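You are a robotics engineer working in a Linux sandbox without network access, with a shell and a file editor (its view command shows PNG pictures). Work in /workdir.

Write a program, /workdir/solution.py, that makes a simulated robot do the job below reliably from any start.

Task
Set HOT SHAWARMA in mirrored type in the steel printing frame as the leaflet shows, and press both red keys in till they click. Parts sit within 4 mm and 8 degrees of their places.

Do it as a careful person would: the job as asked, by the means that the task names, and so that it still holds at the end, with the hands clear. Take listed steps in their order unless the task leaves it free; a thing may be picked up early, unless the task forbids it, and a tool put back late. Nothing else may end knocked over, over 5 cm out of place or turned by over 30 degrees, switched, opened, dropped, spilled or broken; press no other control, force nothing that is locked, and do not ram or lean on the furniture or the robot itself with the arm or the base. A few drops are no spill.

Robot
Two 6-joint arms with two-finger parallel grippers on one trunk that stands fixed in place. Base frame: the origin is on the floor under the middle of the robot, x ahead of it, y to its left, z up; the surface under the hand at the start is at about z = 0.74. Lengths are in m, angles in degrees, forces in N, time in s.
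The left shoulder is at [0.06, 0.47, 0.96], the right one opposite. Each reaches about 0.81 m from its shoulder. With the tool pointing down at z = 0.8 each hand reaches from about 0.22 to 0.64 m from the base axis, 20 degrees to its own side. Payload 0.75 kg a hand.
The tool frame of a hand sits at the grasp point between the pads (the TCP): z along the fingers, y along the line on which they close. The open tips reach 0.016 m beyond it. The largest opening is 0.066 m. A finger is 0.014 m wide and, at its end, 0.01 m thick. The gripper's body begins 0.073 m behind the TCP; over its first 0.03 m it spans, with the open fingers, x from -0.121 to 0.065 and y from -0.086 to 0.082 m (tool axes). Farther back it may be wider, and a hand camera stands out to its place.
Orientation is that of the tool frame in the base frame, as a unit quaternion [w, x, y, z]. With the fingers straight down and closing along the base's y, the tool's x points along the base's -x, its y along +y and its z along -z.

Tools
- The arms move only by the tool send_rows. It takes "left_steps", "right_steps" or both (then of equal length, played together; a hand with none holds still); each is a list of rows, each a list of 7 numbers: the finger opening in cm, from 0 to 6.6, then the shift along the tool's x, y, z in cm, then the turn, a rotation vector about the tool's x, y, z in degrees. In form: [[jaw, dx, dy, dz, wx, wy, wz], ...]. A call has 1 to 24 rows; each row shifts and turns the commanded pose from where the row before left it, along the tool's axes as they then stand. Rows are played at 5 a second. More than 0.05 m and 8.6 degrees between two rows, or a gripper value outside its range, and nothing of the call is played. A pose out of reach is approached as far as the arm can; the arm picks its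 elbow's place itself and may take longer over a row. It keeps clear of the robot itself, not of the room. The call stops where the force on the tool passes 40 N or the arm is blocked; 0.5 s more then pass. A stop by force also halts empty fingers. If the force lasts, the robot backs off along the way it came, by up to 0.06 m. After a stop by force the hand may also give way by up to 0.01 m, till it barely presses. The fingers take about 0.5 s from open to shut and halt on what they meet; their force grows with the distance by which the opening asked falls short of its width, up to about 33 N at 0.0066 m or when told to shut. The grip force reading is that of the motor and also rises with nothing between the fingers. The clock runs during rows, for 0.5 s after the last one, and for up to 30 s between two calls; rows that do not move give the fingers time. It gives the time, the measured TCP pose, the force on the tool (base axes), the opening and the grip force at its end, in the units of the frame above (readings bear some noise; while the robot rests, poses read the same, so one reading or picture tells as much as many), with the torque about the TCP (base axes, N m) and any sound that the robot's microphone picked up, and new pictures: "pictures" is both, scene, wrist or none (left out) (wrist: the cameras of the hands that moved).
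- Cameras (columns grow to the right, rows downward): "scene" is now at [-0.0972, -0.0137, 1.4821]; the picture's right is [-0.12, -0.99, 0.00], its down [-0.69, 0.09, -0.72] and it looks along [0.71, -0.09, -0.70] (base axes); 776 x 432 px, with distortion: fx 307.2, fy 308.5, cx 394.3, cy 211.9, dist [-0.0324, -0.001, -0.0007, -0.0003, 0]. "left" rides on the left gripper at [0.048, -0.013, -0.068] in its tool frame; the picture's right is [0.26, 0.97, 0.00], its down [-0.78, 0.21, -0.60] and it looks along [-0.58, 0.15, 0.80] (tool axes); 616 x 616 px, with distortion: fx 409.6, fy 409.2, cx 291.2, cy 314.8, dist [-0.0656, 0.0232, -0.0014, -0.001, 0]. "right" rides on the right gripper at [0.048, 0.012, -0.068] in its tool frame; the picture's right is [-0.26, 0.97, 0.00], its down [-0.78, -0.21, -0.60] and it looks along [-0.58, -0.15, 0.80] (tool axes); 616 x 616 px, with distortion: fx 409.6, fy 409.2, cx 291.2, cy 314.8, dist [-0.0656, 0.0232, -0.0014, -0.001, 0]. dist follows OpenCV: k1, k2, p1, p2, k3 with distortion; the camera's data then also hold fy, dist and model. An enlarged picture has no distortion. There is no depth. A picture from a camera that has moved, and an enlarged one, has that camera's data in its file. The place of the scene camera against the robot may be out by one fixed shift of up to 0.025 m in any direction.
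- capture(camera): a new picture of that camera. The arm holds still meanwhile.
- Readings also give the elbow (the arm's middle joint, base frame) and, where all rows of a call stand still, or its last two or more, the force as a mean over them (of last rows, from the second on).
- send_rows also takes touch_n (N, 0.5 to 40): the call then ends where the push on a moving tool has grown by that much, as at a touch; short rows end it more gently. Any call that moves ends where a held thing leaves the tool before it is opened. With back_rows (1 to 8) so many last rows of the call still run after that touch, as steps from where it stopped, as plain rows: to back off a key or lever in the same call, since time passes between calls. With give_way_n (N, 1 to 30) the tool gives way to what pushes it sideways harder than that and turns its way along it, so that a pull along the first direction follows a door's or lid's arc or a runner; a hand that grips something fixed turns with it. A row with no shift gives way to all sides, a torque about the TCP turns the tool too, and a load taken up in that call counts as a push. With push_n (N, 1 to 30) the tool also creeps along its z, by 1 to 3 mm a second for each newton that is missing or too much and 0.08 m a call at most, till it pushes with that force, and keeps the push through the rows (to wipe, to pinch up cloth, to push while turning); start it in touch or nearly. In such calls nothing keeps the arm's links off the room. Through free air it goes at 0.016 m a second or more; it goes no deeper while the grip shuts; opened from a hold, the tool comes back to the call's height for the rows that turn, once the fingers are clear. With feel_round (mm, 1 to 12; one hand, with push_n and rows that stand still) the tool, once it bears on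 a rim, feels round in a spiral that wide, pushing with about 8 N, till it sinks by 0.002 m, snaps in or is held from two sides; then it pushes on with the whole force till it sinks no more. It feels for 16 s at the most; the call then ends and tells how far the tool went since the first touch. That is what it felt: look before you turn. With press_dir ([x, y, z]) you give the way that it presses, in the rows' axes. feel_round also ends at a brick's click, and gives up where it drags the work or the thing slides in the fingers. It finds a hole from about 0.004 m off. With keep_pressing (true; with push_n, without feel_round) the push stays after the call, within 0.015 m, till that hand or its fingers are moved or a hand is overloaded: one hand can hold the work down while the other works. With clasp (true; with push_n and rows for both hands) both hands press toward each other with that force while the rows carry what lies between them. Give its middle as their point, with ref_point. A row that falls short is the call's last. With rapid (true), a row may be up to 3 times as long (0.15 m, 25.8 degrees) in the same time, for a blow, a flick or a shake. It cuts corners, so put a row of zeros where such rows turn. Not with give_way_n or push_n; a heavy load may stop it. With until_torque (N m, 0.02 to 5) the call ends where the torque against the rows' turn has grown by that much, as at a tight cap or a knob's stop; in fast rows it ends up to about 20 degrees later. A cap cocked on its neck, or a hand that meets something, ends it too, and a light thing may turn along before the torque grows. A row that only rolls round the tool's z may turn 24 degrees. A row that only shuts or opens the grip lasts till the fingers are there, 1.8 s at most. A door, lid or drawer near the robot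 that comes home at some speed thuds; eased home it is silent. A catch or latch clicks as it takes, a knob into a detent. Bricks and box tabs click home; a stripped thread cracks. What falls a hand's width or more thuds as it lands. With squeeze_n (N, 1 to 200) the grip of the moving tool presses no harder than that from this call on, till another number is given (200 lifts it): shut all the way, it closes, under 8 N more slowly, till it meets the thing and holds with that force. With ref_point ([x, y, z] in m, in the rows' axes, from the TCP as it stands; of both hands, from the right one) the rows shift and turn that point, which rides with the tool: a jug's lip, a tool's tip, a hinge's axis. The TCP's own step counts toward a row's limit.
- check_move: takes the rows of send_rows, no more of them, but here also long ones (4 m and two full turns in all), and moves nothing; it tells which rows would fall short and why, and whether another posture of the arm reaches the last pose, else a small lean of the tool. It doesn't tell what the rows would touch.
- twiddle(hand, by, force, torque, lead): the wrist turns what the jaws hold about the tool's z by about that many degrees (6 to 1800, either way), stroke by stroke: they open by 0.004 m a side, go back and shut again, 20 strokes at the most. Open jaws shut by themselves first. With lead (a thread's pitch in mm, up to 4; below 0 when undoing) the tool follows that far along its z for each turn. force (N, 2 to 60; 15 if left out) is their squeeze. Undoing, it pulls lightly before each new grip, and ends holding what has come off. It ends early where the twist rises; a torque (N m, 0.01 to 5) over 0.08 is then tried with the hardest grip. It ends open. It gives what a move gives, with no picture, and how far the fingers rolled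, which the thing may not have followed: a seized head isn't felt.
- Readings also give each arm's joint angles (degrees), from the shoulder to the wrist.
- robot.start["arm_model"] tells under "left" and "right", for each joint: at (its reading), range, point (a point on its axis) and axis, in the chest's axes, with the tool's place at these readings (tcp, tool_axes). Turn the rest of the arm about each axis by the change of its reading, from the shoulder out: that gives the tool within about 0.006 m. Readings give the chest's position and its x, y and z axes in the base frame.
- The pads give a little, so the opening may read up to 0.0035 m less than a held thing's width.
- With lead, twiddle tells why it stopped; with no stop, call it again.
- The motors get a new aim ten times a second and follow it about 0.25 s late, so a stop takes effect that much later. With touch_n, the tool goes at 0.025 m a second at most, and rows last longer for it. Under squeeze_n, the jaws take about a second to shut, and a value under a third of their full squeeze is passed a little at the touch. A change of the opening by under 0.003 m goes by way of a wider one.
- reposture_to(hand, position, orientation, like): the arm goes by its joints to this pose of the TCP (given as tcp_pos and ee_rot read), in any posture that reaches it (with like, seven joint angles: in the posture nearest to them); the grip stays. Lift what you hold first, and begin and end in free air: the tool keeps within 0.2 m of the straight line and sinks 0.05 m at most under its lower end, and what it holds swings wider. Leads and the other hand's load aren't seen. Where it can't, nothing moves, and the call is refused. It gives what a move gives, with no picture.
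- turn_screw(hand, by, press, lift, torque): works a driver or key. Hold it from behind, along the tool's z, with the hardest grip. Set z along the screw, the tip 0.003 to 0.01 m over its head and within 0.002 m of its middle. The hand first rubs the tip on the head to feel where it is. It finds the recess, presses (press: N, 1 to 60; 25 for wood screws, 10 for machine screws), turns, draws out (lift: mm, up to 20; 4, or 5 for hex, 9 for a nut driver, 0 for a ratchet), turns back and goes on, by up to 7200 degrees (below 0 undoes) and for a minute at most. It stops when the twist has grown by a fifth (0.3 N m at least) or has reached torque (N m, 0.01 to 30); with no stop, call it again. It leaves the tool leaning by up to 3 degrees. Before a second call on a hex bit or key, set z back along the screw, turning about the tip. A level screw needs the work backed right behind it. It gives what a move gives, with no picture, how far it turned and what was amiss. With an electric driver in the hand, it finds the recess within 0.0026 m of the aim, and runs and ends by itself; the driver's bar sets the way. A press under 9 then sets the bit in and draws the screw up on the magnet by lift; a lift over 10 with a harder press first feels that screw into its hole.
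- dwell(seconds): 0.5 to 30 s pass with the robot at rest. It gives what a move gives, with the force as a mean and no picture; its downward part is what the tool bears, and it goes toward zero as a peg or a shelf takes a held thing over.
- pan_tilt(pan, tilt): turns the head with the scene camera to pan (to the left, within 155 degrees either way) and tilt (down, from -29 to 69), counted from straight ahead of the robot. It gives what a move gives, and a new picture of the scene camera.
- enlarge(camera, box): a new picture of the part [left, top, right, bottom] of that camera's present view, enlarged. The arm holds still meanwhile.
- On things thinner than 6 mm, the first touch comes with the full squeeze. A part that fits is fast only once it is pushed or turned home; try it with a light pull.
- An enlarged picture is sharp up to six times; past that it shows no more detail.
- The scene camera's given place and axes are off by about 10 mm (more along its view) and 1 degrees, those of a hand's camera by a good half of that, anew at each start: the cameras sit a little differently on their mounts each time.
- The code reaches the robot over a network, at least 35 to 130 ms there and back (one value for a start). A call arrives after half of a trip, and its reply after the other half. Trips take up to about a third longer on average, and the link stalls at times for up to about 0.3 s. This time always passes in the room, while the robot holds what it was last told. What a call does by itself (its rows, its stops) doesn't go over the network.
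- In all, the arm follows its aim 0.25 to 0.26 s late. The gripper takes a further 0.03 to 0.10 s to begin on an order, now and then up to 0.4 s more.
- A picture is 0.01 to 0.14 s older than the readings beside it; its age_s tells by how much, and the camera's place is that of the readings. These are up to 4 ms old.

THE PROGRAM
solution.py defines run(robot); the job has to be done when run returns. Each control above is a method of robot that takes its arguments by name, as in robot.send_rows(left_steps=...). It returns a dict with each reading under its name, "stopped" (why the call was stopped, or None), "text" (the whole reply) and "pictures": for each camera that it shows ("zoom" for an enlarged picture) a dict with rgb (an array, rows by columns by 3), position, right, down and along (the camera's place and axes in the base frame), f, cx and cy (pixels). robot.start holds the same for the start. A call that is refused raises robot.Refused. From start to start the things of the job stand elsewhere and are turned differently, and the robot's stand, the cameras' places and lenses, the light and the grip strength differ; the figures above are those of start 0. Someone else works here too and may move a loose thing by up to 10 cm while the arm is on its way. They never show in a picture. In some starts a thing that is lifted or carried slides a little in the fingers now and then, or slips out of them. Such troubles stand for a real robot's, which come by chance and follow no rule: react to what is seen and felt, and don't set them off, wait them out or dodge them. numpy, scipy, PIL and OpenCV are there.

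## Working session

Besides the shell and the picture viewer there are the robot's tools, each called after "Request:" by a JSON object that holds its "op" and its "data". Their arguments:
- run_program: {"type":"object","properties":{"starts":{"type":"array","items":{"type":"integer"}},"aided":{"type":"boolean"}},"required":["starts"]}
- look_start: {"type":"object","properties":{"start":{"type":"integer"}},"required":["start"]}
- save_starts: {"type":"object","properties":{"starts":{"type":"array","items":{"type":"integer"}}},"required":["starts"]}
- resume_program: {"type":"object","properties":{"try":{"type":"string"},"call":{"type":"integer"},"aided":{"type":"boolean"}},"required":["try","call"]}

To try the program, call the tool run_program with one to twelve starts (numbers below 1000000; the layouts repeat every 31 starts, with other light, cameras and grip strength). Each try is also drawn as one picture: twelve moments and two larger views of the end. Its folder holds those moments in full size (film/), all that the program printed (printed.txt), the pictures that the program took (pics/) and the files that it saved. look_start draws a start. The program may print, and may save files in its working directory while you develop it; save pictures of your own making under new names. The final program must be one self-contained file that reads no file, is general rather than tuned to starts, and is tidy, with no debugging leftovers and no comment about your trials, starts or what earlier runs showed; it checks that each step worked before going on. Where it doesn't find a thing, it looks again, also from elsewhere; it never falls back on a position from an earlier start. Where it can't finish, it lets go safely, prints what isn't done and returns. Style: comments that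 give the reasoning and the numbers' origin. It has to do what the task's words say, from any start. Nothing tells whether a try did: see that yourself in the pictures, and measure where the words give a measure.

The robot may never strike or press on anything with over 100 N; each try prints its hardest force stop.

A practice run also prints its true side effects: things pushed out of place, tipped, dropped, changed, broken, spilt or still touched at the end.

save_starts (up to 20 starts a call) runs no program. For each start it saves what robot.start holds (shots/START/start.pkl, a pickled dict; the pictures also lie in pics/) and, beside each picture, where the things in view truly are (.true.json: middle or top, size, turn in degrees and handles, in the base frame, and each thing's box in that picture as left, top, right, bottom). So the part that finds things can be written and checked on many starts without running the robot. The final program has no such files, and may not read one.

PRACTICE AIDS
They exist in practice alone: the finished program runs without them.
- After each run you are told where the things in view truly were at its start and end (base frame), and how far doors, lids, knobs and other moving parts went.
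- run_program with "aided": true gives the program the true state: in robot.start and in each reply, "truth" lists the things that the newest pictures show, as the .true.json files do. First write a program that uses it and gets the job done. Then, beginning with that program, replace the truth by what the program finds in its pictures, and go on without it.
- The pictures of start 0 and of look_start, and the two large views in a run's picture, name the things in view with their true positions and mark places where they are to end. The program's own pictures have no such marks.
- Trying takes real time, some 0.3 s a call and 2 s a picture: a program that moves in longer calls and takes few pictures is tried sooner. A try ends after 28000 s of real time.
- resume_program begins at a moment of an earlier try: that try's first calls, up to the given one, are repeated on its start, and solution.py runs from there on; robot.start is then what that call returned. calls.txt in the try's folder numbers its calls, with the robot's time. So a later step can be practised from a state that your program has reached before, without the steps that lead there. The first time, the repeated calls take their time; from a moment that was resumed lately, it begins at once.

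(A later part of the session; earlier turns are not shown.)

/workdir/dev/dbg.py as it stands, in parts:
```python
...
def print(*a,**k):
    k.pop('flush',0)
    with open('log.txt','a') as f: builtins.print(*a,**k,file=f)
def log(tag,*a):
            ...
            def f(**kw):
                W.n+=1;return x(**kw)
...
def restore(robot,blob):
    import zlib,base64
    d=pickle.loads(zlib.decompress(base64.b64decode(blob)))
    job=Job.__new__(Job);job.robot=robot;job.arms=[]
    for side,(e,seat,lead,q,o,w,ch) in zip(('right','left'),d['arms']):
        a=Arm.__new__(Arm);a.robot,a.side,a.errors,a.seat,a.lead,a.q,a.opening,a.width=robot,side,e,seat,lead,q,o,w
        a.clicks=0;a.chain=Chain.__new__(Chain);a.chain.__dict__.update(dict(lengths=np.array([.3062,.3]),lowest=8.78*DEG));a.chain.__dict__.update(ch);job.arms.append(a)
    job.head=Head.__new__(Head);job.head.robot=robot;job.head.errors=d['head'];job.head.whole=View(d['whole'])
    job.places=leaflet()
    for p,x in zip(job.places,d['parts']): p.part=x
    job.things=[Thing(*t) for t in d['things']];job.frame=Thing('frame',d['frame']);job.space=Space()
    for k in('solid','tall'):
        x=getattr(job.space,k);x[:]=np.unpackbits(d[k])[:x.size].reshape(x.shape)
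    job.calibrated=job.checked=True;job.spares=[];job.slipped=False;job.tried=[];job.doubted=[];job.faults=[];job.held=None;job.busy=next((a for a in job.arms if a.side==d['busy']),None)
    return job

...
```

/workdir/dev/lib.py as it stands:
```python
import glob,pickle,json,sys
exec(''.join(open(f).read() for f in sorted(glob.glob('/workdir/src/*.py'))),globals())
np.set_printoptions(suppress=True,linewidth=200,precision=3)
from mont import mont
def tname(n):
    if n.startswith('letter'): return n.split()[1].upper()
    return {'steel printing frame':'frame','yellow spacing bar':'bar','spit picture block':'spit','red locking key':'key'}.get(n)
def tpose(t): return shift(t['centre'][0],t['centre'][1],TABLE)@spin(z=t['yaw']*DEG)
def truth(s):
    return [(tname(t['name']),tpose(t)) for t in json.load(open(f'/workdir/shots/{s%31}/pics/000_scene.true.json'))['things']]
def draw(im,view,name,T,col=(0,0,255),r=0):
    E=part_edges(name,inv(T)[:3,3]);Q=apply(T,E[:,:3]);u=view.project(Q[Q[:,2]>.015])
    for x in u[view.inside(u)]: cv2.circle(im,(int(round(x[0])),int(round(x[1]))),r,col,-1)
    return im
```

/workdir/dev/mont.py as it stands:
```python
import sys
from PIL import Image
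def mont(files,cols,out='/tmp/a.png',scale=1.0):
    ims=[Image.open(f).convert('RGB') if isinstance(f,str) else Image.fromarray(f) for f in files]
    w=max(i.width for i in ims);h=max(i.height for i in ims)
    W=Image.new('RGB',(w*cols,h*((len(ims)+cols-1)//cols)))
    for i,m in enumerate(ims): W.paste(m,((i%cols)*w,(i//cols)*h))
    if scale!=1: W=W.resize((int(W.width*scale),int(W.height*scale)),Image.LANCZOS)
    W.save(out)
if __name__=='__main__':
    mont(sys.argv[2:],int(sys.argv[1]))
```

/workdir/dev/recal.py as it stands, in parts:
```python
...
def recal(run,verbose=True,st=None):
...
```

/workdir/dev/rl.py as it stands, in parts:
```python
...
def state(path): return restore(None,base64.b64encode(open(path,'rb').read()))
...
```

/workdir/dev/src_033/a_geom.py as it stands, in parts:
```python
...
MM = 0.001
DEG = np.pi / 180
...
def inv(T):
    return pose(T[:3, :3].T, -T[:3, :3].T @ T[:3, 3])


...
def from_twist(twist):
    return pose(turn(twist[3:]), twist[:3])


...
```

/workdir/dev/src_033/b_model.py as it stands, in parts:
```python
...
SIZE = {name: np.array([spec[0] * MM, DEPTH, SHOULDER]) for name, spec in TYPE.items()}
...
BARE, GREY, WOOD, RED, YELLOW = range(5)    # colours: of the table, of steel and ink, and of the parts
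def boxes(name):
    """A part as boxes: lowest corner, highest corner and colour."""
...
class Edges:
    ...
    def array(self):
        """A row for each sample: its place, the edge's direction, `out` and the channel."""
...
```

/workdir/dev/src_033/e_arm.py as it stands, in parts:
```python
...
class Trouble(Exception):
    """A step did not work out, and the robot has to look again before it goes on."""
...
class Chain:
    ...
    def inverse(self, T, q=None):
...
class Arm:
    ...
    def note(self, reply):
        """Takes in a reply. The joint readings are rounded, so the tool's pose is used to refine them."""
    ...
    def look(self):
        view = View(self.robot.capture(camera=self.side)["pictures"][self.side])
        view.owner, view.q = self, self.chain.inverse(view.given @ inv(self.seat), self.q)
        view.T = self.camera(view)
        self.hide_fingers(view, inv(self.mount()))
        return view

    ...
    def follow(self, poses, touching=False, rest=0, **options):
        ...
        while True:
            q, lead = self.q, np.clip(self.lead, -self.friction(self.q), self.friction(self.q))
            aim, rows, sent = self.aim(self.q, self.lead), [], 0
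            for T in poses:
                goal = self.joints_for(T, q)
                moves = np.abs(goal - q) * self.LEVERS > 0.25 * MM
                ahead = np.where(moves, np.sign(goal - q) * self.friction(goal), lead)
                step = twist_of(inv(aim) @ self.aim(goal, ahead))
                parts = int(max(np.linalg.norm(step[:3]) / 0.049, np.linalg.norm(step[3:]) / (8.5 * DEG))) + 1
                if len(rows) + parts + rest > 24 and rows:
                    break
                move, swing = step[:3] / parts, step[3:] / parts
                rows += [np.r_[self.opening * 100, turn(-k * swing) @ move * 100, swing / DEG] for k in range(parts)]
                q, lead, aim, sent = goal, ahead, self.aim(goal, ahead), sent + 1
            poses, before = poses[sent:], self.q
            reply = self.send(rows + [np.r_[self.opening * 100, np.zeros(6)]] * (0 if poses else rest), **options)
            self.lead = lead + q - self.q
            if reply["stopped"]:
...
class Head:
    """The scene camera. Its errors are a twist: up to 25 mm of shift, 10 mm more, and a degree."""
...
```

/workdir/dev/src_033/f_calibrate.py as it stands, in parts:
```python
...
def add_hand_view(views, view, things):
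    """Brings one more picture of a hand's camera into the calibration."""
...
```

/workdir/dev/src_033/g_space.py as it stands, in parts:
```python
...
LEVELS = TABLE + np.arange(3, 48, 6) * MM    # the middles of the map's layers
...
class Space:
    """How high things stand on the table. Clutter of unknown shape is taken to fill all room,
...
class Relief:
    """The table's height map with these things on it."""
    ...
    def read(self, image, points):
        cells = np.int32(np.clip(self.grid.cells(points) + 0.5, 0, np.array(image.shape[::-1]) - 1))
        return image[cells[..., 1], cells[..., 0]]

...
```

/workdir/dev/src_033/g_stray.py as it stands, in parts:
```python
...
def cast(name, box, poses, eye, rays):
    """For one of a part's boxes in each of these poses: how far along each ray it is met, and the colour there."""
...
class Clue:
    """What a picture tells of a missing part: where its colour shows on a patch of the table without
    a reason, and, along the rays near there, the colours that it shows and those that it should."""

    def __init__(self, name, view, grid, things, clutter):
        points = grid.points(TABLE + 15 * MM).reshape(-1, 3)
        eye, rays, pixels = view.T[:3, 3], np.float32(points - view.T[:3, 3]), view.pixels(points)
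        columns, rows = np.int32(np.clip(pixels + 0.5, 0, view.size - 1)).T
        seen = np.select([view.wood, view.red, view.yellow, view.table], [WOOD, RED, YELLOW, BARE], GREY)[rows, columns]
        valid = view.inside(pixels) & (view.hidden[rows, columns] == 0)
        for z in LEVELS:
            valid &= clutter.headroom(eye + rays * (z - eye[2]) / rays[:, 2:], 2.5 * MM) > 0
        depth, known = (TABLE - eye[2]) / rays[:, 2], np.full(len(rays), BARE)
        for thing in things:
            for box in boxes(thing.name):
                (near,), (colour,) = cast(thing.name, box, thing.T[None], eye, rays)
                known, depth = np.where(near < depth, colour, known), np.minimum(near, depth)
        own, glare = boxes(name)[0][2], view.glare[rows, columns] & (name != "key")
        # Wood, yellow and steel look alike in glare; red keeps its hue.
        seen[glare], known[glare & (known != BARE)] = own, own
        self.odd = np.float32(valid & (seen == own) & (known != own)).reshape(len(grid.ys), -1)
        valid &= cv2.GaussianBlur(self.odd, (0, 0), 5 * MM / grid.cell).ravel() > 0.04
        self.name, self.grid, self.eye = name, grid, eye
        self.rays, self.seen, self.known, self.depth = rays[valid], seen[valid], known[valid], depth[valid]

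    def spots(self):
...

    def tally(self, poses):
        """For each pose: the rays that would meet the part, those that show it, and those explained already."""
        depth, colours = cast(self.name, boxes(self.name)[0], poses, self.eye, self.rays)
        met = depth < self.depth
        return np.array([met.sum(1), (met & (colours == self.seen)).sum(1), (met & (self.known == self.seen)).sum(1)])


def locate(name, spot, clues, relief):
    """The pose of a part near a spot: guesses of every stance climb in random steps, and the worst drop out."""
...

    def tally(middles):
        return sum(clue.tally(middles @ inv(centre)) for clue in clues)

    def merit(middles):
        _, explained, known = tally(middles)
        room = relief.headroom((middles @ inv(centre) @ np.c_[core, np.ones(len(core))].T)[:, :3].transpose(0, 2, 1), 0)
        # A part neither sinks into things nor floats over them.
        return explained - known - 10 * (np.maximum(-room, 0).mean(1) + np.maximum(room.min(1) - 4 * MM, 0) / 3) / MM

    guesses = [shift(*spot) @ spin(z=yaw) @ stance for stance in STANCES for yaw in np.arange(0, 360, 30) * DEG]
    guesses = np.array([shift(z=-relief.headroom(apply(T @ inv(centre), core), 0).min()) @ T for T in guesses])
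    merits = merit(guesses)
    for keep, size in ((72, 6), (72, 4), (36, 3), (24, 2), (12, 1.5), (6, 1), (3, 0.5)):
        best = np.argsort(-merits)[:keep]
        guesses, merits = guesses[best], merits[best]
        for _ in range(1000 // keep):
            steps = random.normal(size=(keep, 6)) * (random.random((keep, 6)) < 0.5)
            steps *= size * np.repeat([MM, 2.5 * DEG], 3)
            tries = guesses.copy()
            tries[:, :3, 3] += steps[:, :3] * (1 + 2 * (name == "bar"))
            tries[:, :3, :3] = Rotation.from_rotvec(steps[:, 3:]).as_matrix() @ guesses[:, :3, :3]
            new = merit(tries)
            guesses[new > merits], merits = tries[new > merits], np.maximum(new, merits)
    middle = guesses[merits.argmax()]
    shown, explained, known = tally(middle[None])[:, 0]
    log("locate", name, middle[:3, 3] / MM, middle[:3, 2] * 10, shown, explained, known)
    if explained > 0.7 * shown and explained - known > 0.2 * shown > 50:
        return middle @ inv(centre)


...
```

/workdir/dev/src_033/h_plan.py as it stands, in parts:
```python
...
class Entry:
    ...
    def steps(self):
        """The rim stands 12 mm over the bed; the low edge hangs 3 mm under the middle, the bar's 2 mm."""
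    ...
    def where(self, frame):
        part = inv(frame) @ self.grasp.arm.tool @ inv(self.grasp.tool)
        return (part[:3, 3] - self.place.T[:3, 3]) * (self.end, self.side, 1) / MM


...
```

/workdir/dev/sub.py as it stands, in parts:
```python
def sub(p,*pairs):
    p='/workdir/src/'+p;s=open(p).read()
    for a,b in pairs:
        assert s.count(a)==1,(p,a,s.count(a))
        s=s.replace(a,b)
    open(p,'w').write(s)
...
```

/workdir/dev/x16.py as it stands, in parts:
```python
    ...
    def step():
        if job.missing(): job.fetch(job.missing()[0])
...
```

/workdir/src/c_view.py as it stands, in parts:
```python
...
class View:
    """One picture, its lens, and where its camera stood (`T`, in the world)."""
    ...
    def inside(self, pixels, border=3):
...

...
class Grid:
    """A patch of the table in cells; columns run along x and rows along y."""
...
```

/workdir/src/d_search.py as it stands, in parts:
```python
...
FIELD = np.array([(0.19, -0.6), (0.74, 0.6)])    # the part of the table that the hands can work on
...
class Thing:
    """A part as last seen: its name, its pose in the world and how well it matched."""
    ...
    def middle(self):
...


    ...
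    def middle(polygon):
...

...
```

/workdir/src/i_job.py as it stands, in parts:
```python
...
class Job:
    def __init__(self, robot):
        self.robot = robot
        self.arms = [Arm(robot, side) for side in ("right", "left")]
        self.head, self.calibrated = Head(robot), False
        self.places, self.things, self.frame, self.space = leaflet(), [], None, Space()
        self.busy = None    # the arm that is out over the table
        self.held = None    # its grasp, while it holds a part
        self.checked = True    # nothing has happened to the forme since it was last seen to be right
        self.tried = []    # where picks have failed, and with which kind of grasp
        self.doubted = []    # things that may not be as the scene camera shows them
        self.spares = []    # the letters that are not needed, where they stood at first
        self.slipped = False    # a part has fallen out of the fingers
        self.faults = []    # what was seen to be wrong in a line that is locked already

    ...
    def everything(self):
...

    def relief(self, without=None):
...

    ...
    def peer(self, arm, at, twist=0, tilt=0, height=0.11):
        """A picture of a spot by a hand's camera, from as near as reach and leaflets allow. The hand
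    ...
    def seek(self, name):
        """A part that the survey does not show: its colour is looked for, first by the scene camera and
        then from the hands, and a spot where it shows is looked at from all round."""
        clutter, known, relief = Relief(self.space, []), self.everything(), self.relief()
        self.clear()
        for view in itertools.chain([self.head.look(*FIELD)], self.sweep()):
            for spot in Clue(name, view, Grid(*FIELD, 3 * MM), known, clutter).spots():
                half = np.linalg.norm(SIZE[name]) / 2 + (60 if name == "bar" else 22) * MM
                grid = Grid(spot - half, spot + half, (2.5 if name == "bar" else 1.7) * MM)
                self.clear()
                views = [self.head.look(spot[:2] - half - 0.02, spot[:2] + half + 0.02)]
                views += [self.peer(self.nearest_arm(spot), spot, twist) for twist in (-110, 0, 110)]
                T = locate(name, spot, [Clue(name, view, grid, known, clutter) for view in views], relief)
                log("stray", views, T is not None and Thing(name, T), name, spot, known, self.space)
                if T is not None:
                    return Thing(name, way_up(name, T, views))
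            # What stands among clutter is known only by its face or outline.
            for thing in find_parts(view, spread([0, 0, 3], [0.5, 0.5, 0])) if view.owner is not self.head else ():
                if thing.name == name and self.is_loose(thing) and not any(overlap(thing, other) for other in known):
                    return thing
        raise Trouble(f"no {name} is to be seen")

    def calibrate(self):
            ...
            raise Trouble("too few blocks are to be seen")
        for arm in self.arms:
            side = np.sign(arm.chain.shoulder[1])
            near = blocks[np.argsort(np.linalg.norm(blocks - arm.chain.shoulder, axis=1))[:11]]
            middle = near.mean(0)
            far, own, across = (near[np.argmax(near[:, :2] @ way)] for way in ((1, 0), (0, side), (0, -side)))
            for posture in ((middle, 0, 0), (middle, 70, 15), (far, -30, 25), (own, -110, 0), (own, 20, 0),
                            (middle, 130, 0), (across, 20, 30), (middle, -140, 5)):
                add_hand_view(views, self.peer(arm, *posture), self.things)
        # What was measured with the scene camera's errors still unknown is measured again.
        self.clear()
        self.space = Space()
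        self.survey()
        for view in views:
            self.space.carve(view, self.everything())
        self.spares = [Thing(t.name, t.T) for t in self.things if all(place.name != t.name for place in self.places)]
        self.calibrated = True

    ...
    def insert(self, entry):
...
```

View /tmp/a.png

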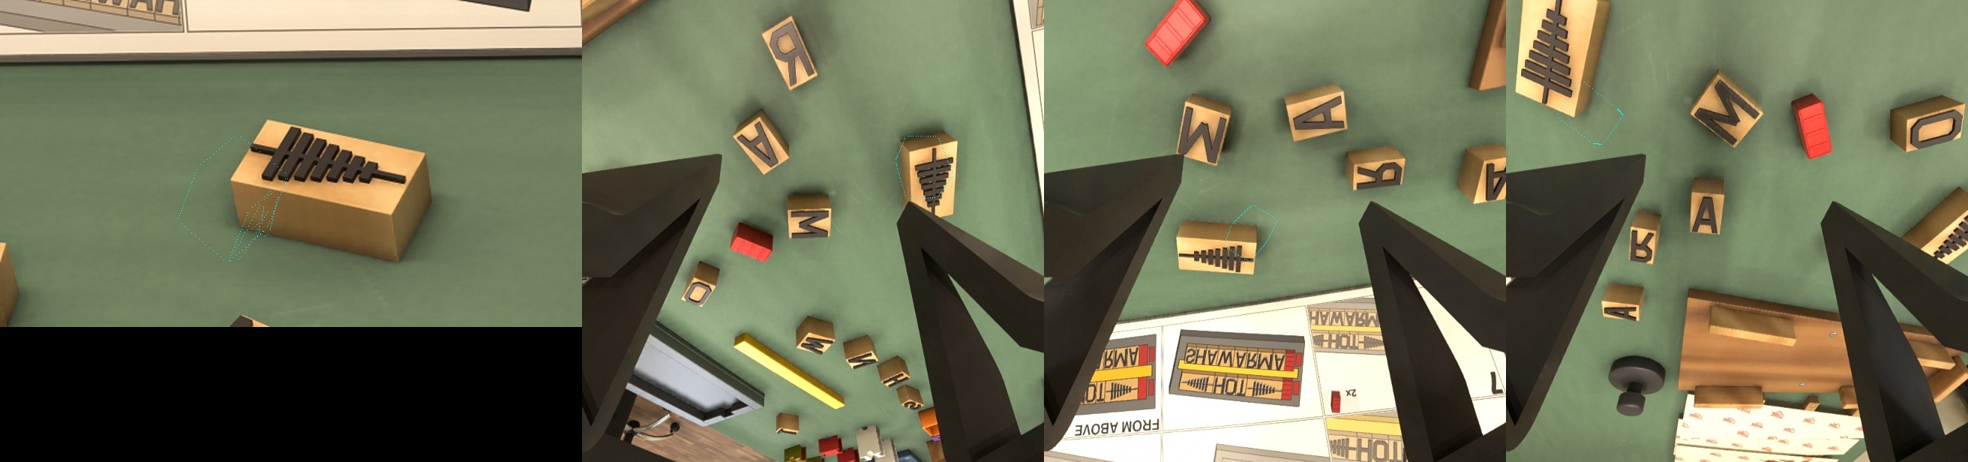

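```bash
cd /workdir && export PYTHONPATH=dev:$PYTHONPATH && python3 - <<'E'
from sub import *
sub('e_arm.py',
("""        view = View(self.robot.capture(camera=self.side)["pictures"][self.side])
        view.owner, view.q = self, self.chain.inverse(view.given @ inv(self.seat), self.q)
""",'''        """A picture is older than the readings that come with it, so it counts only if the arm stands still."""
        for _ in range(4):
            before, reply = self.q, self.robot.capture(camera=self.side)
            self.note(reply)
            if np.abs((self.q - before) * self.LEVERS).max() < 0.3 * MM:
                break
            log("MOVING", (self.q - before) / DEG, self.q / DEG)
            self.note(self.robot.dwell(seconds=0.5))
        view = View(reply["pictures"][self.side])
        view.owner, view.q = self, self.chain.inverse(view.given @ inv(self.seat), self.q)
'''),
("""                parts = int(max(np.linalg.norm(step[:3]) / 0.049, np.linalg.norm(step[3:]) / (8.5 * DEG))) + 1
""","""                # Besides the limits of a row: a nearly straight elbow has to turn fast, and would swing on.
                parts = int(max(np.linalg.norm(step[:3]) / 0.049, np.linalg.norm(step[3:]) / (8.5 * DEG),
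                                min(abs(goal[2] - q[2]) / (10 * DEG), 4))) + 1
"""))
sub('g_stray.py',
("""        valid = view.inside(pixels) & (view.hidden[rows, columns] == 0)
""","""        valid = view.inside(pixels) & (view.hidden[rows, columns] == 0)
        valid &= -rays[:, 2] > 0.4 * np.linalg.norm(rays, axis=1)    # seen flatly, known things seem out of place
"""),
("""        valid &= cv2.GaussianBlur(self.odd, (0, 0), 5 * MM / grid.cell).ravel() > 0.04
        self.name, self.grid, self.eye = name, grid, eye
        self.rays, self.seen, self.known, self.depth = rays[valid], seen[valid], known[valid], depth[valid]
""","""        near = valid & (cv2.GaussianBlur(self.odd, (0, 0), 5 * MM / grid.cell).ravel() > 0.04)
        self.name, self.grid, self.eye = name, grid, eye
        self.all, self.near = ((rays[chosen], seen[chosen], known[chosen], depth[chosen]) for chosen in (valid, near))
"""),
("""    def tally(self, poses):
        \"\"\"For each pose: the rays that would meet the part, those that show it, and those explained already.\"\"\"
        depth, colours = cast(self.name, boxes(self.name)[0], poses, self.eye, self.rays)
        met = depth < self.depth
        return np.array([met.sum(1), (met & (colours == self.seen)).sum(1), (met & (self.known == self.seen)).sum(1)])
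""","""    def tally(self, poses, quick):
        \"\"\"For each pose: the rays that would meet the part, those that show it, and those explained already.
        The `quick` count takes only the rays near the odd colour.\"\"\"
        rays, seen, known, behind = self.near if quick else self.all
        depth, colours = cast(self.name, boxes(self.name)[0], poses, self.eye, rays)
        met = depth < behind
        return np.array([met.sum(1), (met & (colours == seen)).sum(1), (met & (known == seen)).sum(1)])
"""),
("""    a reason, and, along the rays near there, the colours that it shows and those that it should.""","""    a reason, and, along the rays to that patch, the colours that it shows and those that it should."""),
("""    def tally(middles):
        return sum(clue.tally(middles @ inv(centre)) for clue in clues)
""","""    def tally(middles, quick=True):
        return sum(clue.tally(middles @ inv(centre), quick) for clue in clues)
"""),
("""    shown, explained, known = tally(middle[None])[:, 0]
""","""    shown, explained, known = tally(middle[None], quick=False)[:, 0]
"""),
)
E
cat > dev/st3.py <<'E'
from rl import *
import lib
def load(f):
    name,spot,known,solid,VV=pickle.load(open(f,'rb'))
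    sp=Space()
    for F in (np.array([(0.19,-0.46),(0.74,0.40)]),FIELD):
        g=Grid(F[0]-.15,F[1]+.15,2.5*MM);n=len(LEVELS)*len(g.xs)*len(g.ys)
        if abs(n-len(solid)*8)<8: sp.grid=g;sp.solid=np.unpackbits(solid)[:n].reshape(len(LEVELS),len(g.ys),len(g.xs))>0;sp.tall=np.zeros(sp.solid.shape[1:],bool);break
    else: return
    views=[]
    for png,T,f_,c,dist,hid in VV:
        v=View(dict(rgb=cv2.imdecode(png,1),f=f_[0],fy=f_[1],cx=c[0],cy=c[1],dist=dist,right=T[:3,0],down=T[:3,1],along=T[:3,2],position=T[:3,3]))
        v.hidden=np.unpackbits(hid)[:v.hidden.size].reshape(v.hidden.shape);views.append(v)
    return name,spot,[Thing(*k) for k in known],sp,views
def one(f):
    d=load(f)
    if not d: return
    name,spot,known,sp,views=d
    half = np.linalg.norm(SIZE[name]) / 2 + (60 if name == "bar" else 22) * MM
    grid = Grid(spot - half, spot + half, (2.5 if name == "bar" else 1.7) * MM)
    L=[];lib.log=lambda *a:L.append(a)
    T=lib.locate(name,spot,[lib.Clue(name,v,grid,known,Relief(sp,[])) for v in views],Relief(sp,known))
    a=L[-1];n=int(f[-7:-4]);was=re.search(r'stray #%d (\w+)'%n,open(os.path.dirname(f)+'/log.txt').read())
    return '%s %s %s %d %.2f %.2f was %s now %s'%(f[5:-4],name,a[2].round(),a[4],a[5]/max(a[4],1),(a[5]-a[6])/max(a[4],1),was and was[1],T is not None)
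if __name__=='__main__':
    from multiprocessing import Pool
    for r in Pool(2).imap(one,sys.argv[1:]): 
        if r: print(r,flush=True)
E
ls runs/03[0125]*/s*.pkl runs/029*/s*.pkl | wc -l; export OMP_NUM_THREADS=1 OPENBLAS_NUM_THREADS=1; time python3 dev/st3.py $(ls runs/03[012]*/s*.pkl runs/029*/s*.pkl runs/035_start{48,51,79}/s*.pkl) > /tmp/out.txt; grep -c "was True now True" /tmp/out.txt; grep -c "was False now False" /tmp/out.txt; grep -E "True now False|False now True|^035.*now True" /tmp/out.txt; awk '/was True now True/{print $(NF-5)}' /tmp/out.txt | sort -n | head -20 | tr '\n' ' '
```

```text
188
142
15
029_start73/s064 key [ 559. -220.  748.] 971 0.00 -0.18 was True now False
030_start77/s104 bar [ 340. -158.  751.] 2106 0.62 0.04 was True now False
030_start77/s108 bar [ 341. -109.  763.] 1832 0.62 0.09 was True now False
030_start77/s112 bar [ 343. -110.  760.] 1745 0.58 0.07 was True now False
031_start94/s044 bar [300.  38. 771.] 2426 0.62 0.09 was True now False
031_start97/s015 bar [385.   6. 767.] 2677 0.69 0.06 was True now False
031_start97/s019 bar [374.  -3. 767.] 2613 0.74 0.12 was True now False
031_start97/s032 bar [366.  17. 768.] 2515 0.73 0.20 was True now False
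031_start97/s041 bar [368.  -6. 766.] 2319 0.76 0.18 was True now False
035_start48/s008 A [619.  12. 771.] 1034 0.48 -0.34 was True now False
035_start48/s011 key [283.  21. 763.] 1078 0.73 -0.01 was True now False
035_start51/s004 A [644. 179. 761.] 1536 0.47 -0.28 was True now False
035_start79/s004 A [ 539. -457.  757.] 1592 0.85 0.84 was True now True
035_start79/s011 key [415.  47. 762.] 962 0.69 -0.01 was True now False
035_start79/s012 bar [460. 584. 856.] 6169 0.63 0.37 was True now False
0.71 0.82 0.84 0.84 0.85 0.85 0.86 0.87 0.87 0.88 0.88 0.88 0.89 0.89 0.89 0.89 0.89 0.90 0.90 0.90 
real	0m54.347s
user	1m44.393s
sys	0m2.336s
```

```bash
cd /workdir && python3 - <<'E'
import sys;sys.path.insert(0,'dev')
from mont import mont
mont(['runs/030_start77/s104.jpg','runs/031_start97/s015.jpg','runs/031_start97/s041.jpg','runs/031_start94/s044.jpg','runs/029_start73/s064.jpg'],1,scale=.6)
E
grep -B1 -A3 -E "stray #(15|41) " runs/031_start97/log.txt | cut -c1-160; grep -B1 -A3 -E "stray #(64) " runs/029_start73/log.txt | cut -c1-160
```

```text
locate bar [385.3   6.1 767.1] [ 1.8 -0.7 -9.8] 1724 1574 750
stray #15 True
fetch bar 5.8 (('left', 0, np.float64(1.0), 0, np.float64(0.0)), 14.999999999999998, array([390.,  70., 740.]), array([-0.,  0.,  1.]))
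roomy 0 False
pick #16 bar 0.39/85 [-0.   0.6 -1.3  2.5 -1.2 -0.7]
--
locate bar [367.8  -6.4 765.7] [ 4.9 -3.3  8.1] 1569 1410 622
stray #41 True
fetch bar 11.6 (('right', 2, np.float64(1.0), 0, np.float64(0.0)), 14.999999999999998, array([ 390., -210.,  740.]), array([-0., -0.,  1.]))
roomy 0 False
pick #42 bar 0.47/79 [-0.2 -0.7 -0.1  0.4 -0.8 -0.3]
locate key [ 559.5 -219.4  747.6] [-4.   9.1  1.2] 1101 817 7
stray #64 True
fetch key 25.8 (('right', 1, np.float64(0.0), 0, np.float64(0.0)), 14.999999999999998, array([385. , -21.3, 747. ]), array([ 0.5, -0.9,  0. ]))
roomy 36 (array([390., -20., 747.]), array([ 0., -1.,  0.]))
pick #65 key 0.59/76 [-0.8 -2.4  0.6 -0.1 -4.1  1.4]
```

View /tmp/a.png

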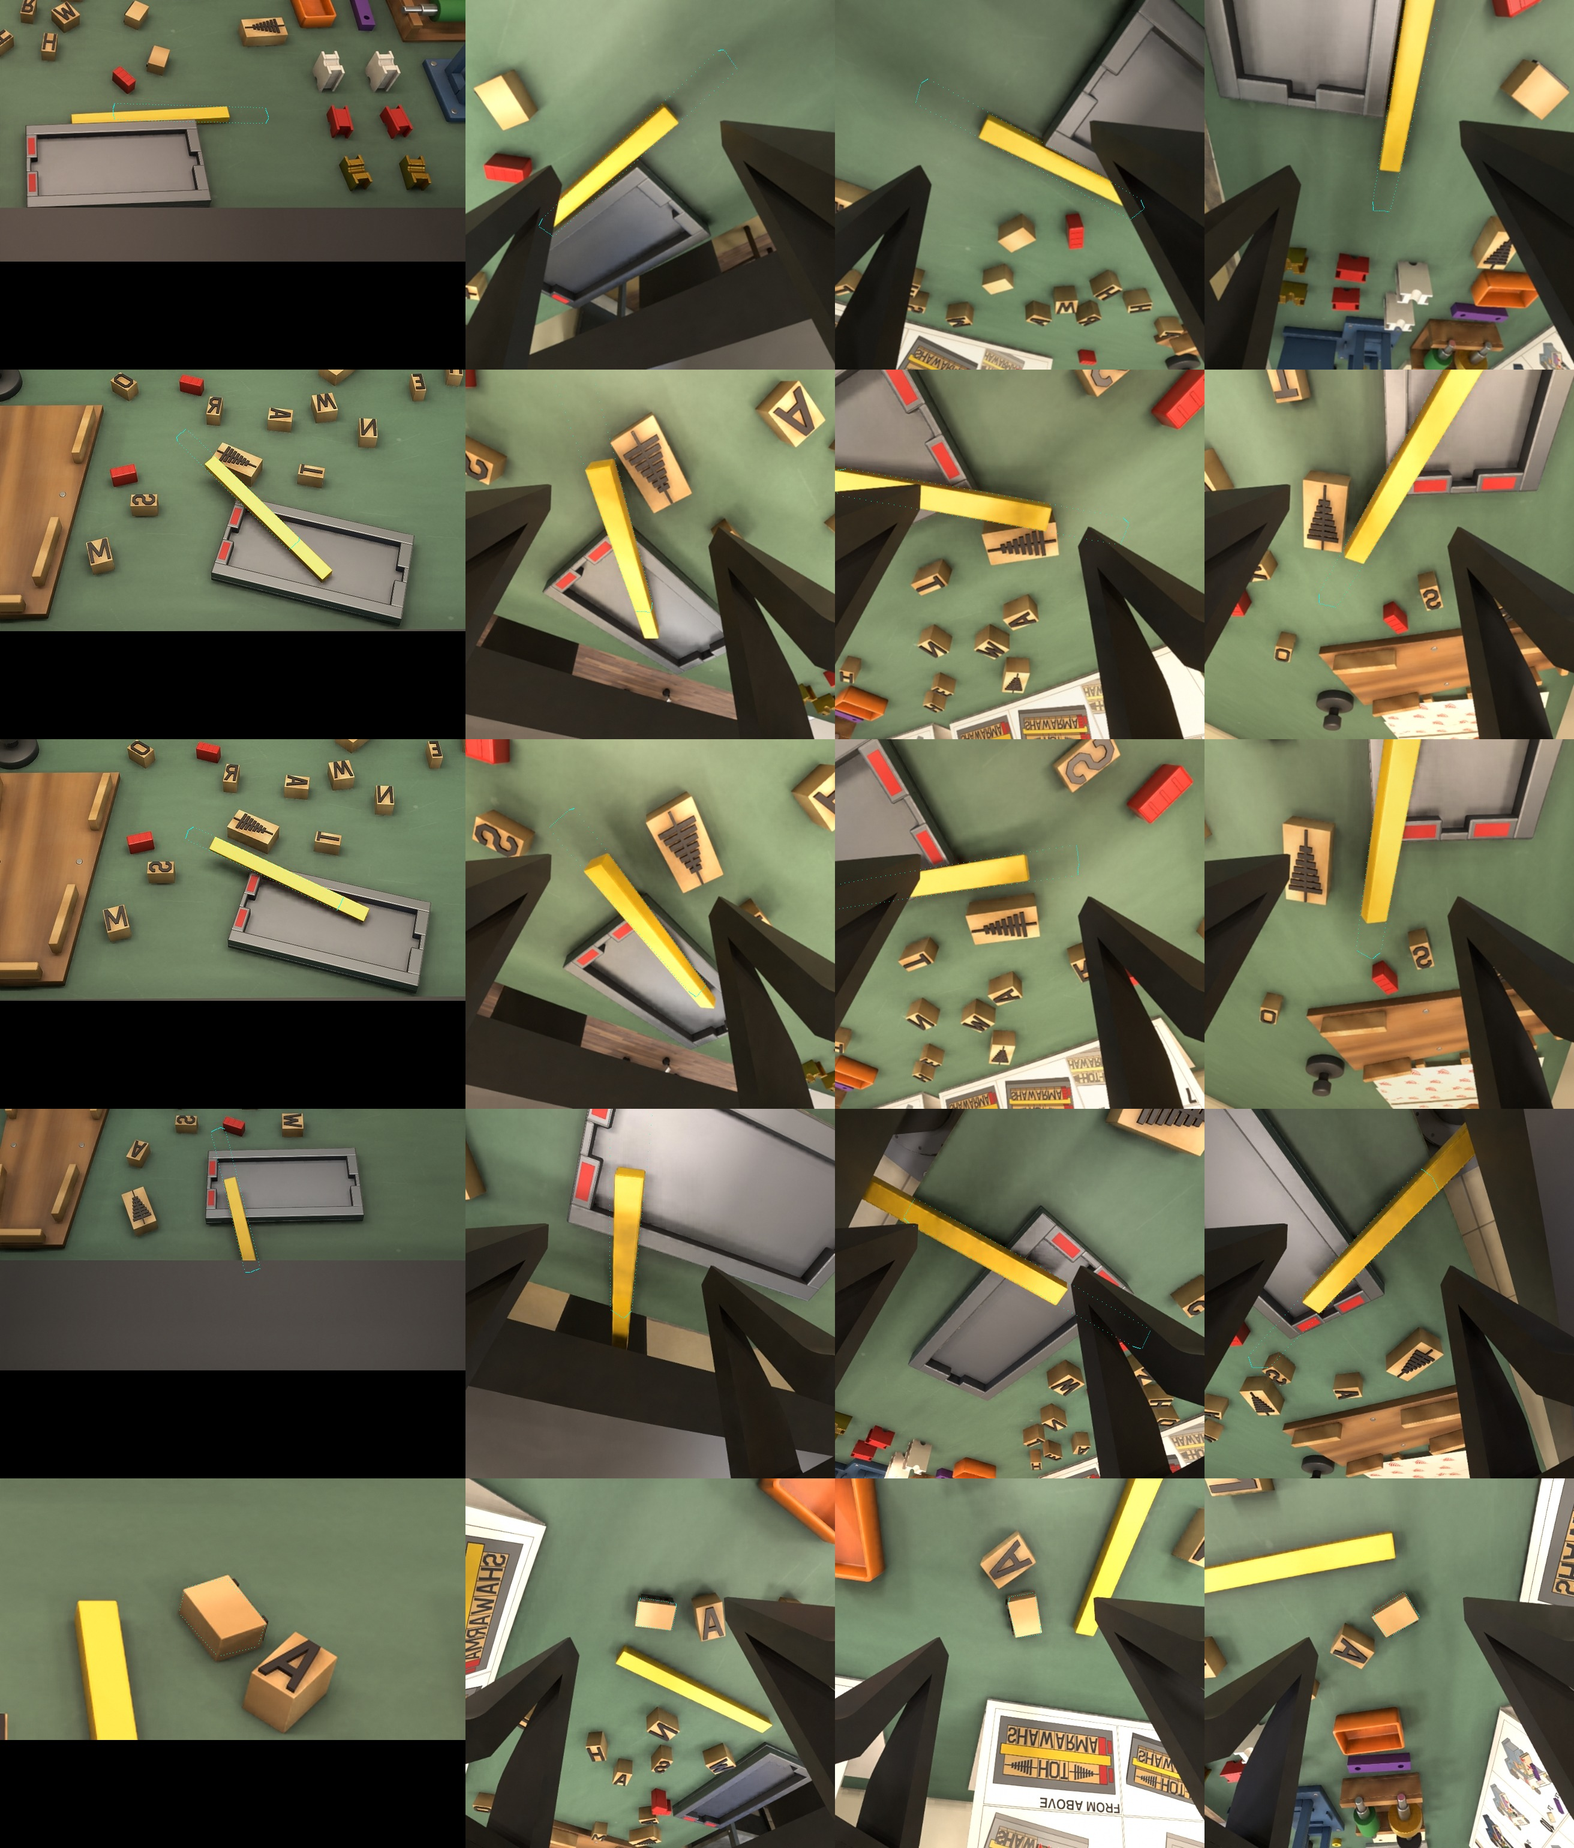

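```bash
cd /workdir && export PYTHONPATH=dev:$PYTHONPATH && python3 - <<'E'
from sub import *
sub('g_stray.py',
("""        own, glare = boxes(name)[0][2], view.glare[rows, columns] & (name != "key")
        # Wood, yellow and steel look alike in glare; red keeps its hue.
""","""        # Wood, yellow and steel look alike in glare, though steel takes on no colour; red keeps its hue.
        own = boxes(name)[0][2]
        glare = view.glare[rows, columns] & (name != "key") & ((seen != own) | (known != GREY))
"""),
("""        near = valid & (cv2.GaussianBlur(self.odd, (0, 0), 5 * MM / grid.cell).ravel() > 0.04)
        self.name, self.grid, self.eye = name, grid, eye
        self.all, self.near = ((rays[chosen], seen[chosen], known[chosen], depth[chosen]) for chosen in (valid, near))
""","""        # To save time, one ray in seven stands for them all where there is no odd colour near.
        near, (i, j) = cv2.GaussianBlur(self.odd, (0, 0), 5 * MM / grid.cell) > 0.04, np.indices(self.odd.shape)
        weights = np.float32(np.where(near, 1, 7 * ((i + 3 * j) % 7 == 0))).ravel() * valid
        self.name, self.grid, self.eye = name, grid, eye
        self.rays, self.seen, self.known, self.depth, self.weights = (
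            values[weights > 0] for values in (rays, seen, known, depth, weights))
"""),
("""    def tally(self, poses, quick):
        \"\"\"For each pose: the rays that would meet the part, those that show it, and those explained already.
        The `quick` count takes only the rays near the odd colour.\"\"\"
        rays, seen, known, behind = self.near if quick else self.all
        depth, colours = cast(self.name, boxes(self.name)[0], poses, self.eye, rays)
        met = depth < behind
        return np.array([met.sum(1), (met & (colours == seen)).sum(1), (met & (known == seen)).sum(1)])
""","""    def tally(self, poses):
        \"\"\"For each pose: the rays that would meet the part, those that show it, and those explained already.\"\"\"
        depth, colours = cast(self.name, boxes(self.name)[0], poses, self.eye, self.rays)
        met = depth < self.depth
        return np.float32([met, met & (colours == self.seen), met & (self.known == self.seen)]) @ self.weights
"""),
("""    def tally(middles, quick=True):
        return sum(clue.tally(middles @ inv(centre), quick) for clue in clues)
""","""    def tally(middles):
        return sum(clue.tally(middles @ inv(centre)) for clue in clues)
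"""),
("tally(middle[None], quick=False)","tally(middle[None])"),
)
E
cp /tmp/out.txt /tmp/out0.txt; export OMP_NUM_THREADS=1 OPENBLAS_NUM_THREADS=1; time python3 dev/st3.py $(ls runs/03[012]*/s*.pkl runs/029*/s*.pkl runs/035_start{48,51,79}/s*.pkl) > /tmp/out.txt; grep -c "was True now True" /tmp/out.txt; grep -c "was False now False" /tmp/out.txt; grep -E "True now False|False now True|^035.*now True" /tmp/out.txt; awk '/was True now True/{print $(NF-5)}' /tmp/out.txt | sort -n | head -20 | tr '\n' ' '; echo; python3 - <<'E'
import re,numpy as np
def rd(f): return {l.split()[0]:l.strip() for l in open(f)}
A,B=rd('/tmp/out0.txt'),rd('/tmp/out.txt')
for k in A:
    p=[np.array(re.search(r'\[(.*)\]',x[k])[1].split(),float) for x in (A,B)]
    if 'now True' in B[k] and np.linalg.norm(p[0]-p[1])>4: print(A[k],'|',B[k].split(None,2)[2])
E
```

```text
150
15
029_start73/s064 key [ 561. -220.  745.] 1057 0.00 0.00 was True now False
035_start48/s008 A [673.  -4. 782.] 0 0.00 0.00 was True now False
035_start48/s011 key [285.  21. 756.] 874 0.86 0.16 was True now False
035_start51/s004 A [643. 147. 759.] 1190 0.83 -0.00 was True now False
035_start79/s004 A [ 539. -456.  757.] 1591 0.85 0.84 was True now True
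035_start79/s011 key [414.  47. 758.] 722 0.79 0.13 was True now False
035_start79/s012 bar [437. 593. 842.] 5153 0.63 0.51 was True now False
0.74 0.80 0.82 0.84 0.85 0.85 0.85 0.86 0.86 0.86 0.87 0.87 0.87 0.87 0.87 0.87 0.88 0.88 0.89 0.89 
030_start75/s057 N [ 385. -197.  756.] 1320 0.82 0.52 was True now True | [ 383. -197.  751.] 1089 0.82 0.64 was True now True
030_start77/s104 bar [ 340. -158.  751.] 2106 0.62 0.04 was True now False | [ 336. -108.  755.] 1566 0.86 0.81 was True now True
030_start77/s108 bar [ 341. -109.  763.] 1832 0.62 0.09 was True now False | [ 336. -108.  755.] 1593 0.86 0.80 was True now True
030_start77/s112 bar [ 343. -110.  760.] 1745 0.58 0.07 was True now False | [ 336. -108.  756.] 1735 0.80 0.72 was True now True
031_start94/s044 bar [300.  38. 771.] 2426 0.62 0.09 was True now False | [233.  21. 756.] 1573 0.96 0.94 was True now True
031_start97/s015 bar [385.   6. 767.] 2677 0.69 0.06 was True now False | [347. -28. 763.] 2185 0.95 0.69 was True now True
031_start97/s019 bar [374.  -3. 767.] 2613 0.74 0.12 was True now False | [347. -27. 762.] 1955 0.99 0.76 was True now True
031_start97/s032 bar [366.  17. 768.] 2515 0.73 0.20 was True now False | [376.  23. 749.] 1618 0.74 0.35 was True now True
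031_start97/s041 bar [368.  -6. 766.] 2319 0.76 0.18 was True now False | [358. -25. 764.] 2184 0.87 0.71 was True now True
031_start97/s045 bar [361.   3. 767.] 2277 0.71 0.22 was True now True | [347. -34. 762.] 1994 0.87 0.66 was True now True
real	1m13.587s
user	2m22.685s
sys	0m2.588s
```

```bash
cd /workdir && export PYTHONPATH=dev:$PYTHONPATH && python3 - <<'E'
from sub import *
sub('g_stray.py',
("""            steps = random.normal(size=(keep, 6)) * (random.random((keep, 6)) < 0.5)
            steps *= size * np.repeat([MM, 2.5 * DEG], 3)
            tries = guesses.copy()
            tries[:, :3, 3] += steps[:, :3] * (1 + 2 * (name == "bar"))
            tries[:, :3, :3] = Rotation.from_rotvec(steps[:, 3:]).as_matrix() @ guesses[:, :3, :3]
""","""            steps = size * stride * random.normal(size=(keep, 6)) * (random.random((keep, 6)) < 0.5)
            tries = guesses @ np.array([from_twist(step) for step in steps])
"""),
("""    merits = merit(guesses)
""","""    merits = merit(guesses)
    stride = np.array([6, 1.5, 1.5, 4, 1.5, 1.5] if name == "bar" else [1, 1, 1, 2.5, 2.5, 2.5]) * np.repeat([MM, DEG], 3)
"""))
E
cp /tmp/out.txt /tmp/out0.txt; export OMP_NUM_THREADS=1 OPENBLAS_NUM_THREADS=1; time python3 dev/st3.py $(ls runs/03[012]*/s*.pkl runs/029*/s*.pkl runs/035_start{48,51,79}/s*.pkl) > /tmp/out.txt; grep -c "was True now True" /tmp/out.txt; grep -c "was False now False" /tmp/out.txt; grep -E "True now False|False now True|^035.*now True" /tmp/out.txt; cat > /tmp/cmp.py <<'E'
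import re,numpy as np
def rd(f): return {l.split()[0]:l.strip() for l in open(f)}
A,B=rd('/tmp/out0.txt'),rd('/tmp/out.txt');S={}
for k in A:
    p=[np.array(re.search(r'\[(.*)\]',x[k])[1].split(),float) for x in (A,B)]
    m=[float(x[k].split()[-7])*float(x[k].split()[-5]) for x in (A,B)]
    if 'now True' in B[k]:
        S.setdefault(A[k].split()[1]=='bar',[]).append(m[1]/m[0])
        if np.linalg.norm(p[0]-p[1])>4: print(A[k],'|',B[k].split(None,2)[2])
for k,v in S.items(): print(k,len(v),np.percentile(v,[0,10,50,90,100]).round(2))
E
python3 /tmp/cmp.py
```

```text
150
15
029_start73/s064 key [ 561. -220.  745.] 1057 0.00 0.00 was True now False
035_start48/s008 A [666.  14. 793.] 0 0.00 0.00 was True now False
035_start48/s011 key [286.  21. 757.] 914 0.82 0.15 was True now False
035_start51/s004 A [714. 173. 779.] 37 1.00 1.00 was True now False
035_start79/s004 A [ 538. -456.  756.] 1589 0.85 0.84 was True now True
035_start79/s011 key [414.  47. 758.] 719 0.79 0.13 was True now False
035_start79/s012 bar [411. 597. 853.] 4917 0.61 0.56 was True now False
030_start75/s075 N [391. -67. 753.] 1236 0.90 0.42 was True now True | [392. -70. 750.] 995 0.90 0.53 was True now True
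031_start97/s032 bar [376.  23. 749.] 1618 0.74 0.35 was True now True | [343. -11. 763.] 2133 0.95 0.76 was True now True
031_start97/s041 bar [358. -25. 764.] 2184 0.87 0.71 was True now True | [354. -34. 763.] 2068 0.95 0.88 was True now True
False 45 [0.99 0.99 1.   1.01 1.02]
True 105 [0.97 1.   1.   1.02 2.86]
real	1m19.078s
user	2m33.566s
sys	0m2.349s
```

```bash
cd /workdir && export PYTHONPATH=dev:$PYTHONPATH && cat > /tmp/t.py <<'E'
from recal import *
import lib
def one(run):
    job=state(f'/workdir/runs/{run}/cal.st')
    job,V,things,final=recal(run,False)
    out=run
    for a in job.arms:
        vs=[v for v in V if v.owner is a];M=[[f.misfit for t,f in v.sightings.items() if t] for v in vs]
        out+=f"\n  {a.side} n {[len(m) for m in M]} med {[round(np.median(m)) if m else -1 for m in M]} p90 {np.percentile(sum(M,[]),90):.0f} F {sum(None in v.sightings for v in vs)}"
    return out
import rl
_old=Space.__init__
def restore_old(blob): pass
from multiprocessing import Pool
runs=[f'035_start{s}' for s in(47,48,51,79)]
for r in Pool(2).imap(one,runs): print(r,flush=True)
import lib
for mod in (lib,rl,sys.modules['recal'],sys.modules['__main__']): mod.FIELD[:]=[(0.19,-0.46),(0.74,0.40)]
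runs=[f'032_start{s}' for s in range(98,106)]+[f'031_start{s}' for s in range(94,98)]
for r in Pool(2).imap(one,runs): print(r,flush=True)
E
export OMP_NUM_THREADS=1 OPENBLAS_NUM_THREADS=1; time python3 /tmp/t.py
```

```text
035_start47
  right n [4, 6, 1, 6, 4, 6, 2, 7] med [1, 1, 2, 3, 1, 1, 3, 1] p90 6 F 8
  left n [5, 3, 0, 4, 1, 5, 7, 7] med [2, 1, -1, 1, 1, 1, 2, 1] p90 5 F 8
035_start48
  right n [6, 6, 1, 3, 1, 8, 4, 9] med [1, 1, 0, 1, 1, 1, 2, 1] p90 2 F 7
  left n [6, 7, 4, 4, 1, 3, 4, 4] med [19, 2, 3, 2, 7, 3, 3, 8] p90 20 F 7
035_start51
  right n [6, 7, 3, 6, 5, 5, 2, 3] med [1, 1, 2, 1, 2, 1, 1, 2] p90 4 F 8
  left n [7, 6, 1, 4, 2, 6, 2, 7] med [2, 0, 2, 2, 1, 3, 12, 1] p90 6 F 7
035_start79
  right n [8, 8, 1, 2, 1, 7, 4, 7] med [2, 2, 1, 2, 2, 1, 14, 2] p90 11 F 8
  left n [5, 5, 0, 0, 1, 2, 1, 3] med [579, 43, -1, -1, 91, 13, 53, 83] p90 584 F 6
032_start98
  right n [9, 8, 2, 5, 5, 7, 6, 8] med [2, 2, 1, 1, 2, 2, 1, 2] p90 11 F 8
  left n [10, 8, 1, 4, 3, 5, 2, 5] med [1, 1, 1, 1, 1, 1, 1, 2] p90 3 F 6
032_start99
  right n [5, 5, 1, 3, 6, 6, 3, 5] med [2, 1, 1, 1, 1, 1, 1, 2] p90 5 F 8
  left n [5, 5, 3, 3, 3, 5, 4, 6] med [2, 4, 1, 1, 3, 3, 1, 1] p90 7 F 7
032_start100
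  right n [7, 6, 1, 5, 2, 8, 2, 8] med [2, 2, 8, 1, 5, 1, 3, 1] p90 8 F 8
  left n [6, 9, 6, 6, 2, 5, 7, 6] med [1, 1, 1, 2, 4, 1, 1, 1] p90 4 F 7
032_start101
  right n [9, 8, 2, 6, 4, 9, 4, 8] med [1, 1, 0, 2, 1, 1, 1, 1] p90 6 F 8
  left n [7, 7, 1, 5, 2, 5, 7, 7] med [0, 0, 0, 1, 1, 1, 2, 1] p90 5 F 8
032_start102
  right n [6, 7, 2, 4, 3, 5, 3, 5] med [6, 2, 2, 1, 1, 1, 3, 2] p90 8 F 8
  left n [4, 5, 2, 4, 1, 6, 6, 5] med [1, 2, 4, 1, 3, 1, 1, 1] p90 4 F 7
032_start103
  right n [6, 7, 3, 2, 5, 6, 3, 5] med [1, 1, 2, 18, 3, 2, 2, 2] p90 15 F 8
  left n [6, 7, 2, 5, 6, 7, 3, 3] med [6, 3, 5, 1, 2, 2, 3, 72] p90 10 F 8
032_start104
  right n [8, 9, 2, 8, 5, 7, 3, 8] med [1, 1, 1, 1, 1, 1, 3, 1] p90 4 F 8
  left n [7, 7, 1, 1, 1, 4, 3, 6] med [3, 2, 1, 1, 1, 1, 5, 1] p90 5 F 8
032_start105
  right n [8, 5, 2, 8, 2, 7, 5, 5] med [1, 1, 1, 1, 1, 1, 1, 2] p90 3 F 8
  left n [4, 4, 2, 4, 4, 6, 6, 4] med [1, 1, 0, 1, 1, 1, 1, 2] p90 2 F 7
031_start94
  right n [8, 9, 2, 7, 4, 7, 2, 7] med [2, 1, 1, 1, 1, 2, 2, 2] p90 10 F 8
  left n [7, 6, 2, 5, 2, 6, 8, 9] med [1, 0, 1, 1, 1, 1, 1, 1] p90 4 F 8
031_start95
  right n [10, 11, 4, 8, 3, 9, 1, 5] med [1, 1, 1, 1, 6, 1, 1, 1] p90 4 F 7
  left n [10, 9, 6, 5, 2, 4, 7, 6] med [1, 1, 1, 4, 1, 1, 1, 1] p90 6 F 8
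031_start96
  right n [6, 7, 1, 3, 1, 5, 2, 5] med [3, 2, 2, 1, 2, 2, 1, 4] p90 7 F 8
  left n [5, 5, 2, 4, 2, 5, 5, 7] med [8, 4, 3, 1, 2, 2, 1, 7] p90 12 F 8
031_start97
  right n [6, 6, 1, 3, 4, 8, 3, 7] med [1, 1, 1, 1, 1, 1, 4, 2] p90 6 F 7
  left n [4, 7, 1, 2, 4, 5, 6, 5] med [1, 1, 2, 0, 2, 3, 1, 2] p90 7 F 8
real	4m39.904s
user	9m7.244s
sys	0m2.392s
```

```bash
cd /workdir && export PYTHONPATH=dev:$PYTHONPATH && python3 - <<'E'
from sub import *
sub('i_job.py',
("""        self.head, self.calibrated = Head(robot), False
""","""        self.head, self.calibrated, self.quorum = Head(robot), False, 6
"""),
("""                add_hand_view(views, self.peer(arm, *posture), self.things)
""","""                add_hand_view(views, self.peer(arm, *posture), self.things)
            # A sighting has six degrees of freedom, so a misfit of 15 is rare. Each new round asks for less.
            misfits = [[fit.misfit for thing, fit in view.sightings.items() if thing] for view in views[-8:]]
            log("agree", [round(np.median(each)) if each else -1 for each in misfits])
            if sum(np.median(each) < 15 for each in misfits if each) < self.quorum:
                self.quorum, arm.errors = self.quorum - 1, 0 * arm.errors
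                raise Trouble(f"the pictures of the {arm.side} hand do not agree")
"""),
("""        clutter, known, relief = Relief(self.space, []), self.everything(), self.relief()
""","""        clutter, known, relief, examined = Relief(self.space, []), self.everything(), self.relief(), []
"""),
("""                half = np.linalg.norm(SIZE[name]) / 2 + (60 if name == "bar" else 22) * MM
""","""                if any(np.linalg.norm(spot - other) < 12 * MM for other in examined):
                    continue
                examined.append(spot)
                half = np.linalg.norm(SIZE[name]) / 2 + (60 if name == "bar" else 22) * MM
"""),
)
E
sed -i 's/job.calibrated=job.checked=True;/job.calibrated=job.checked=True;job.quorum=6;/' dev/dbg.py
dev/mk.sh dev/x8.py
```

```text
(no output)
```

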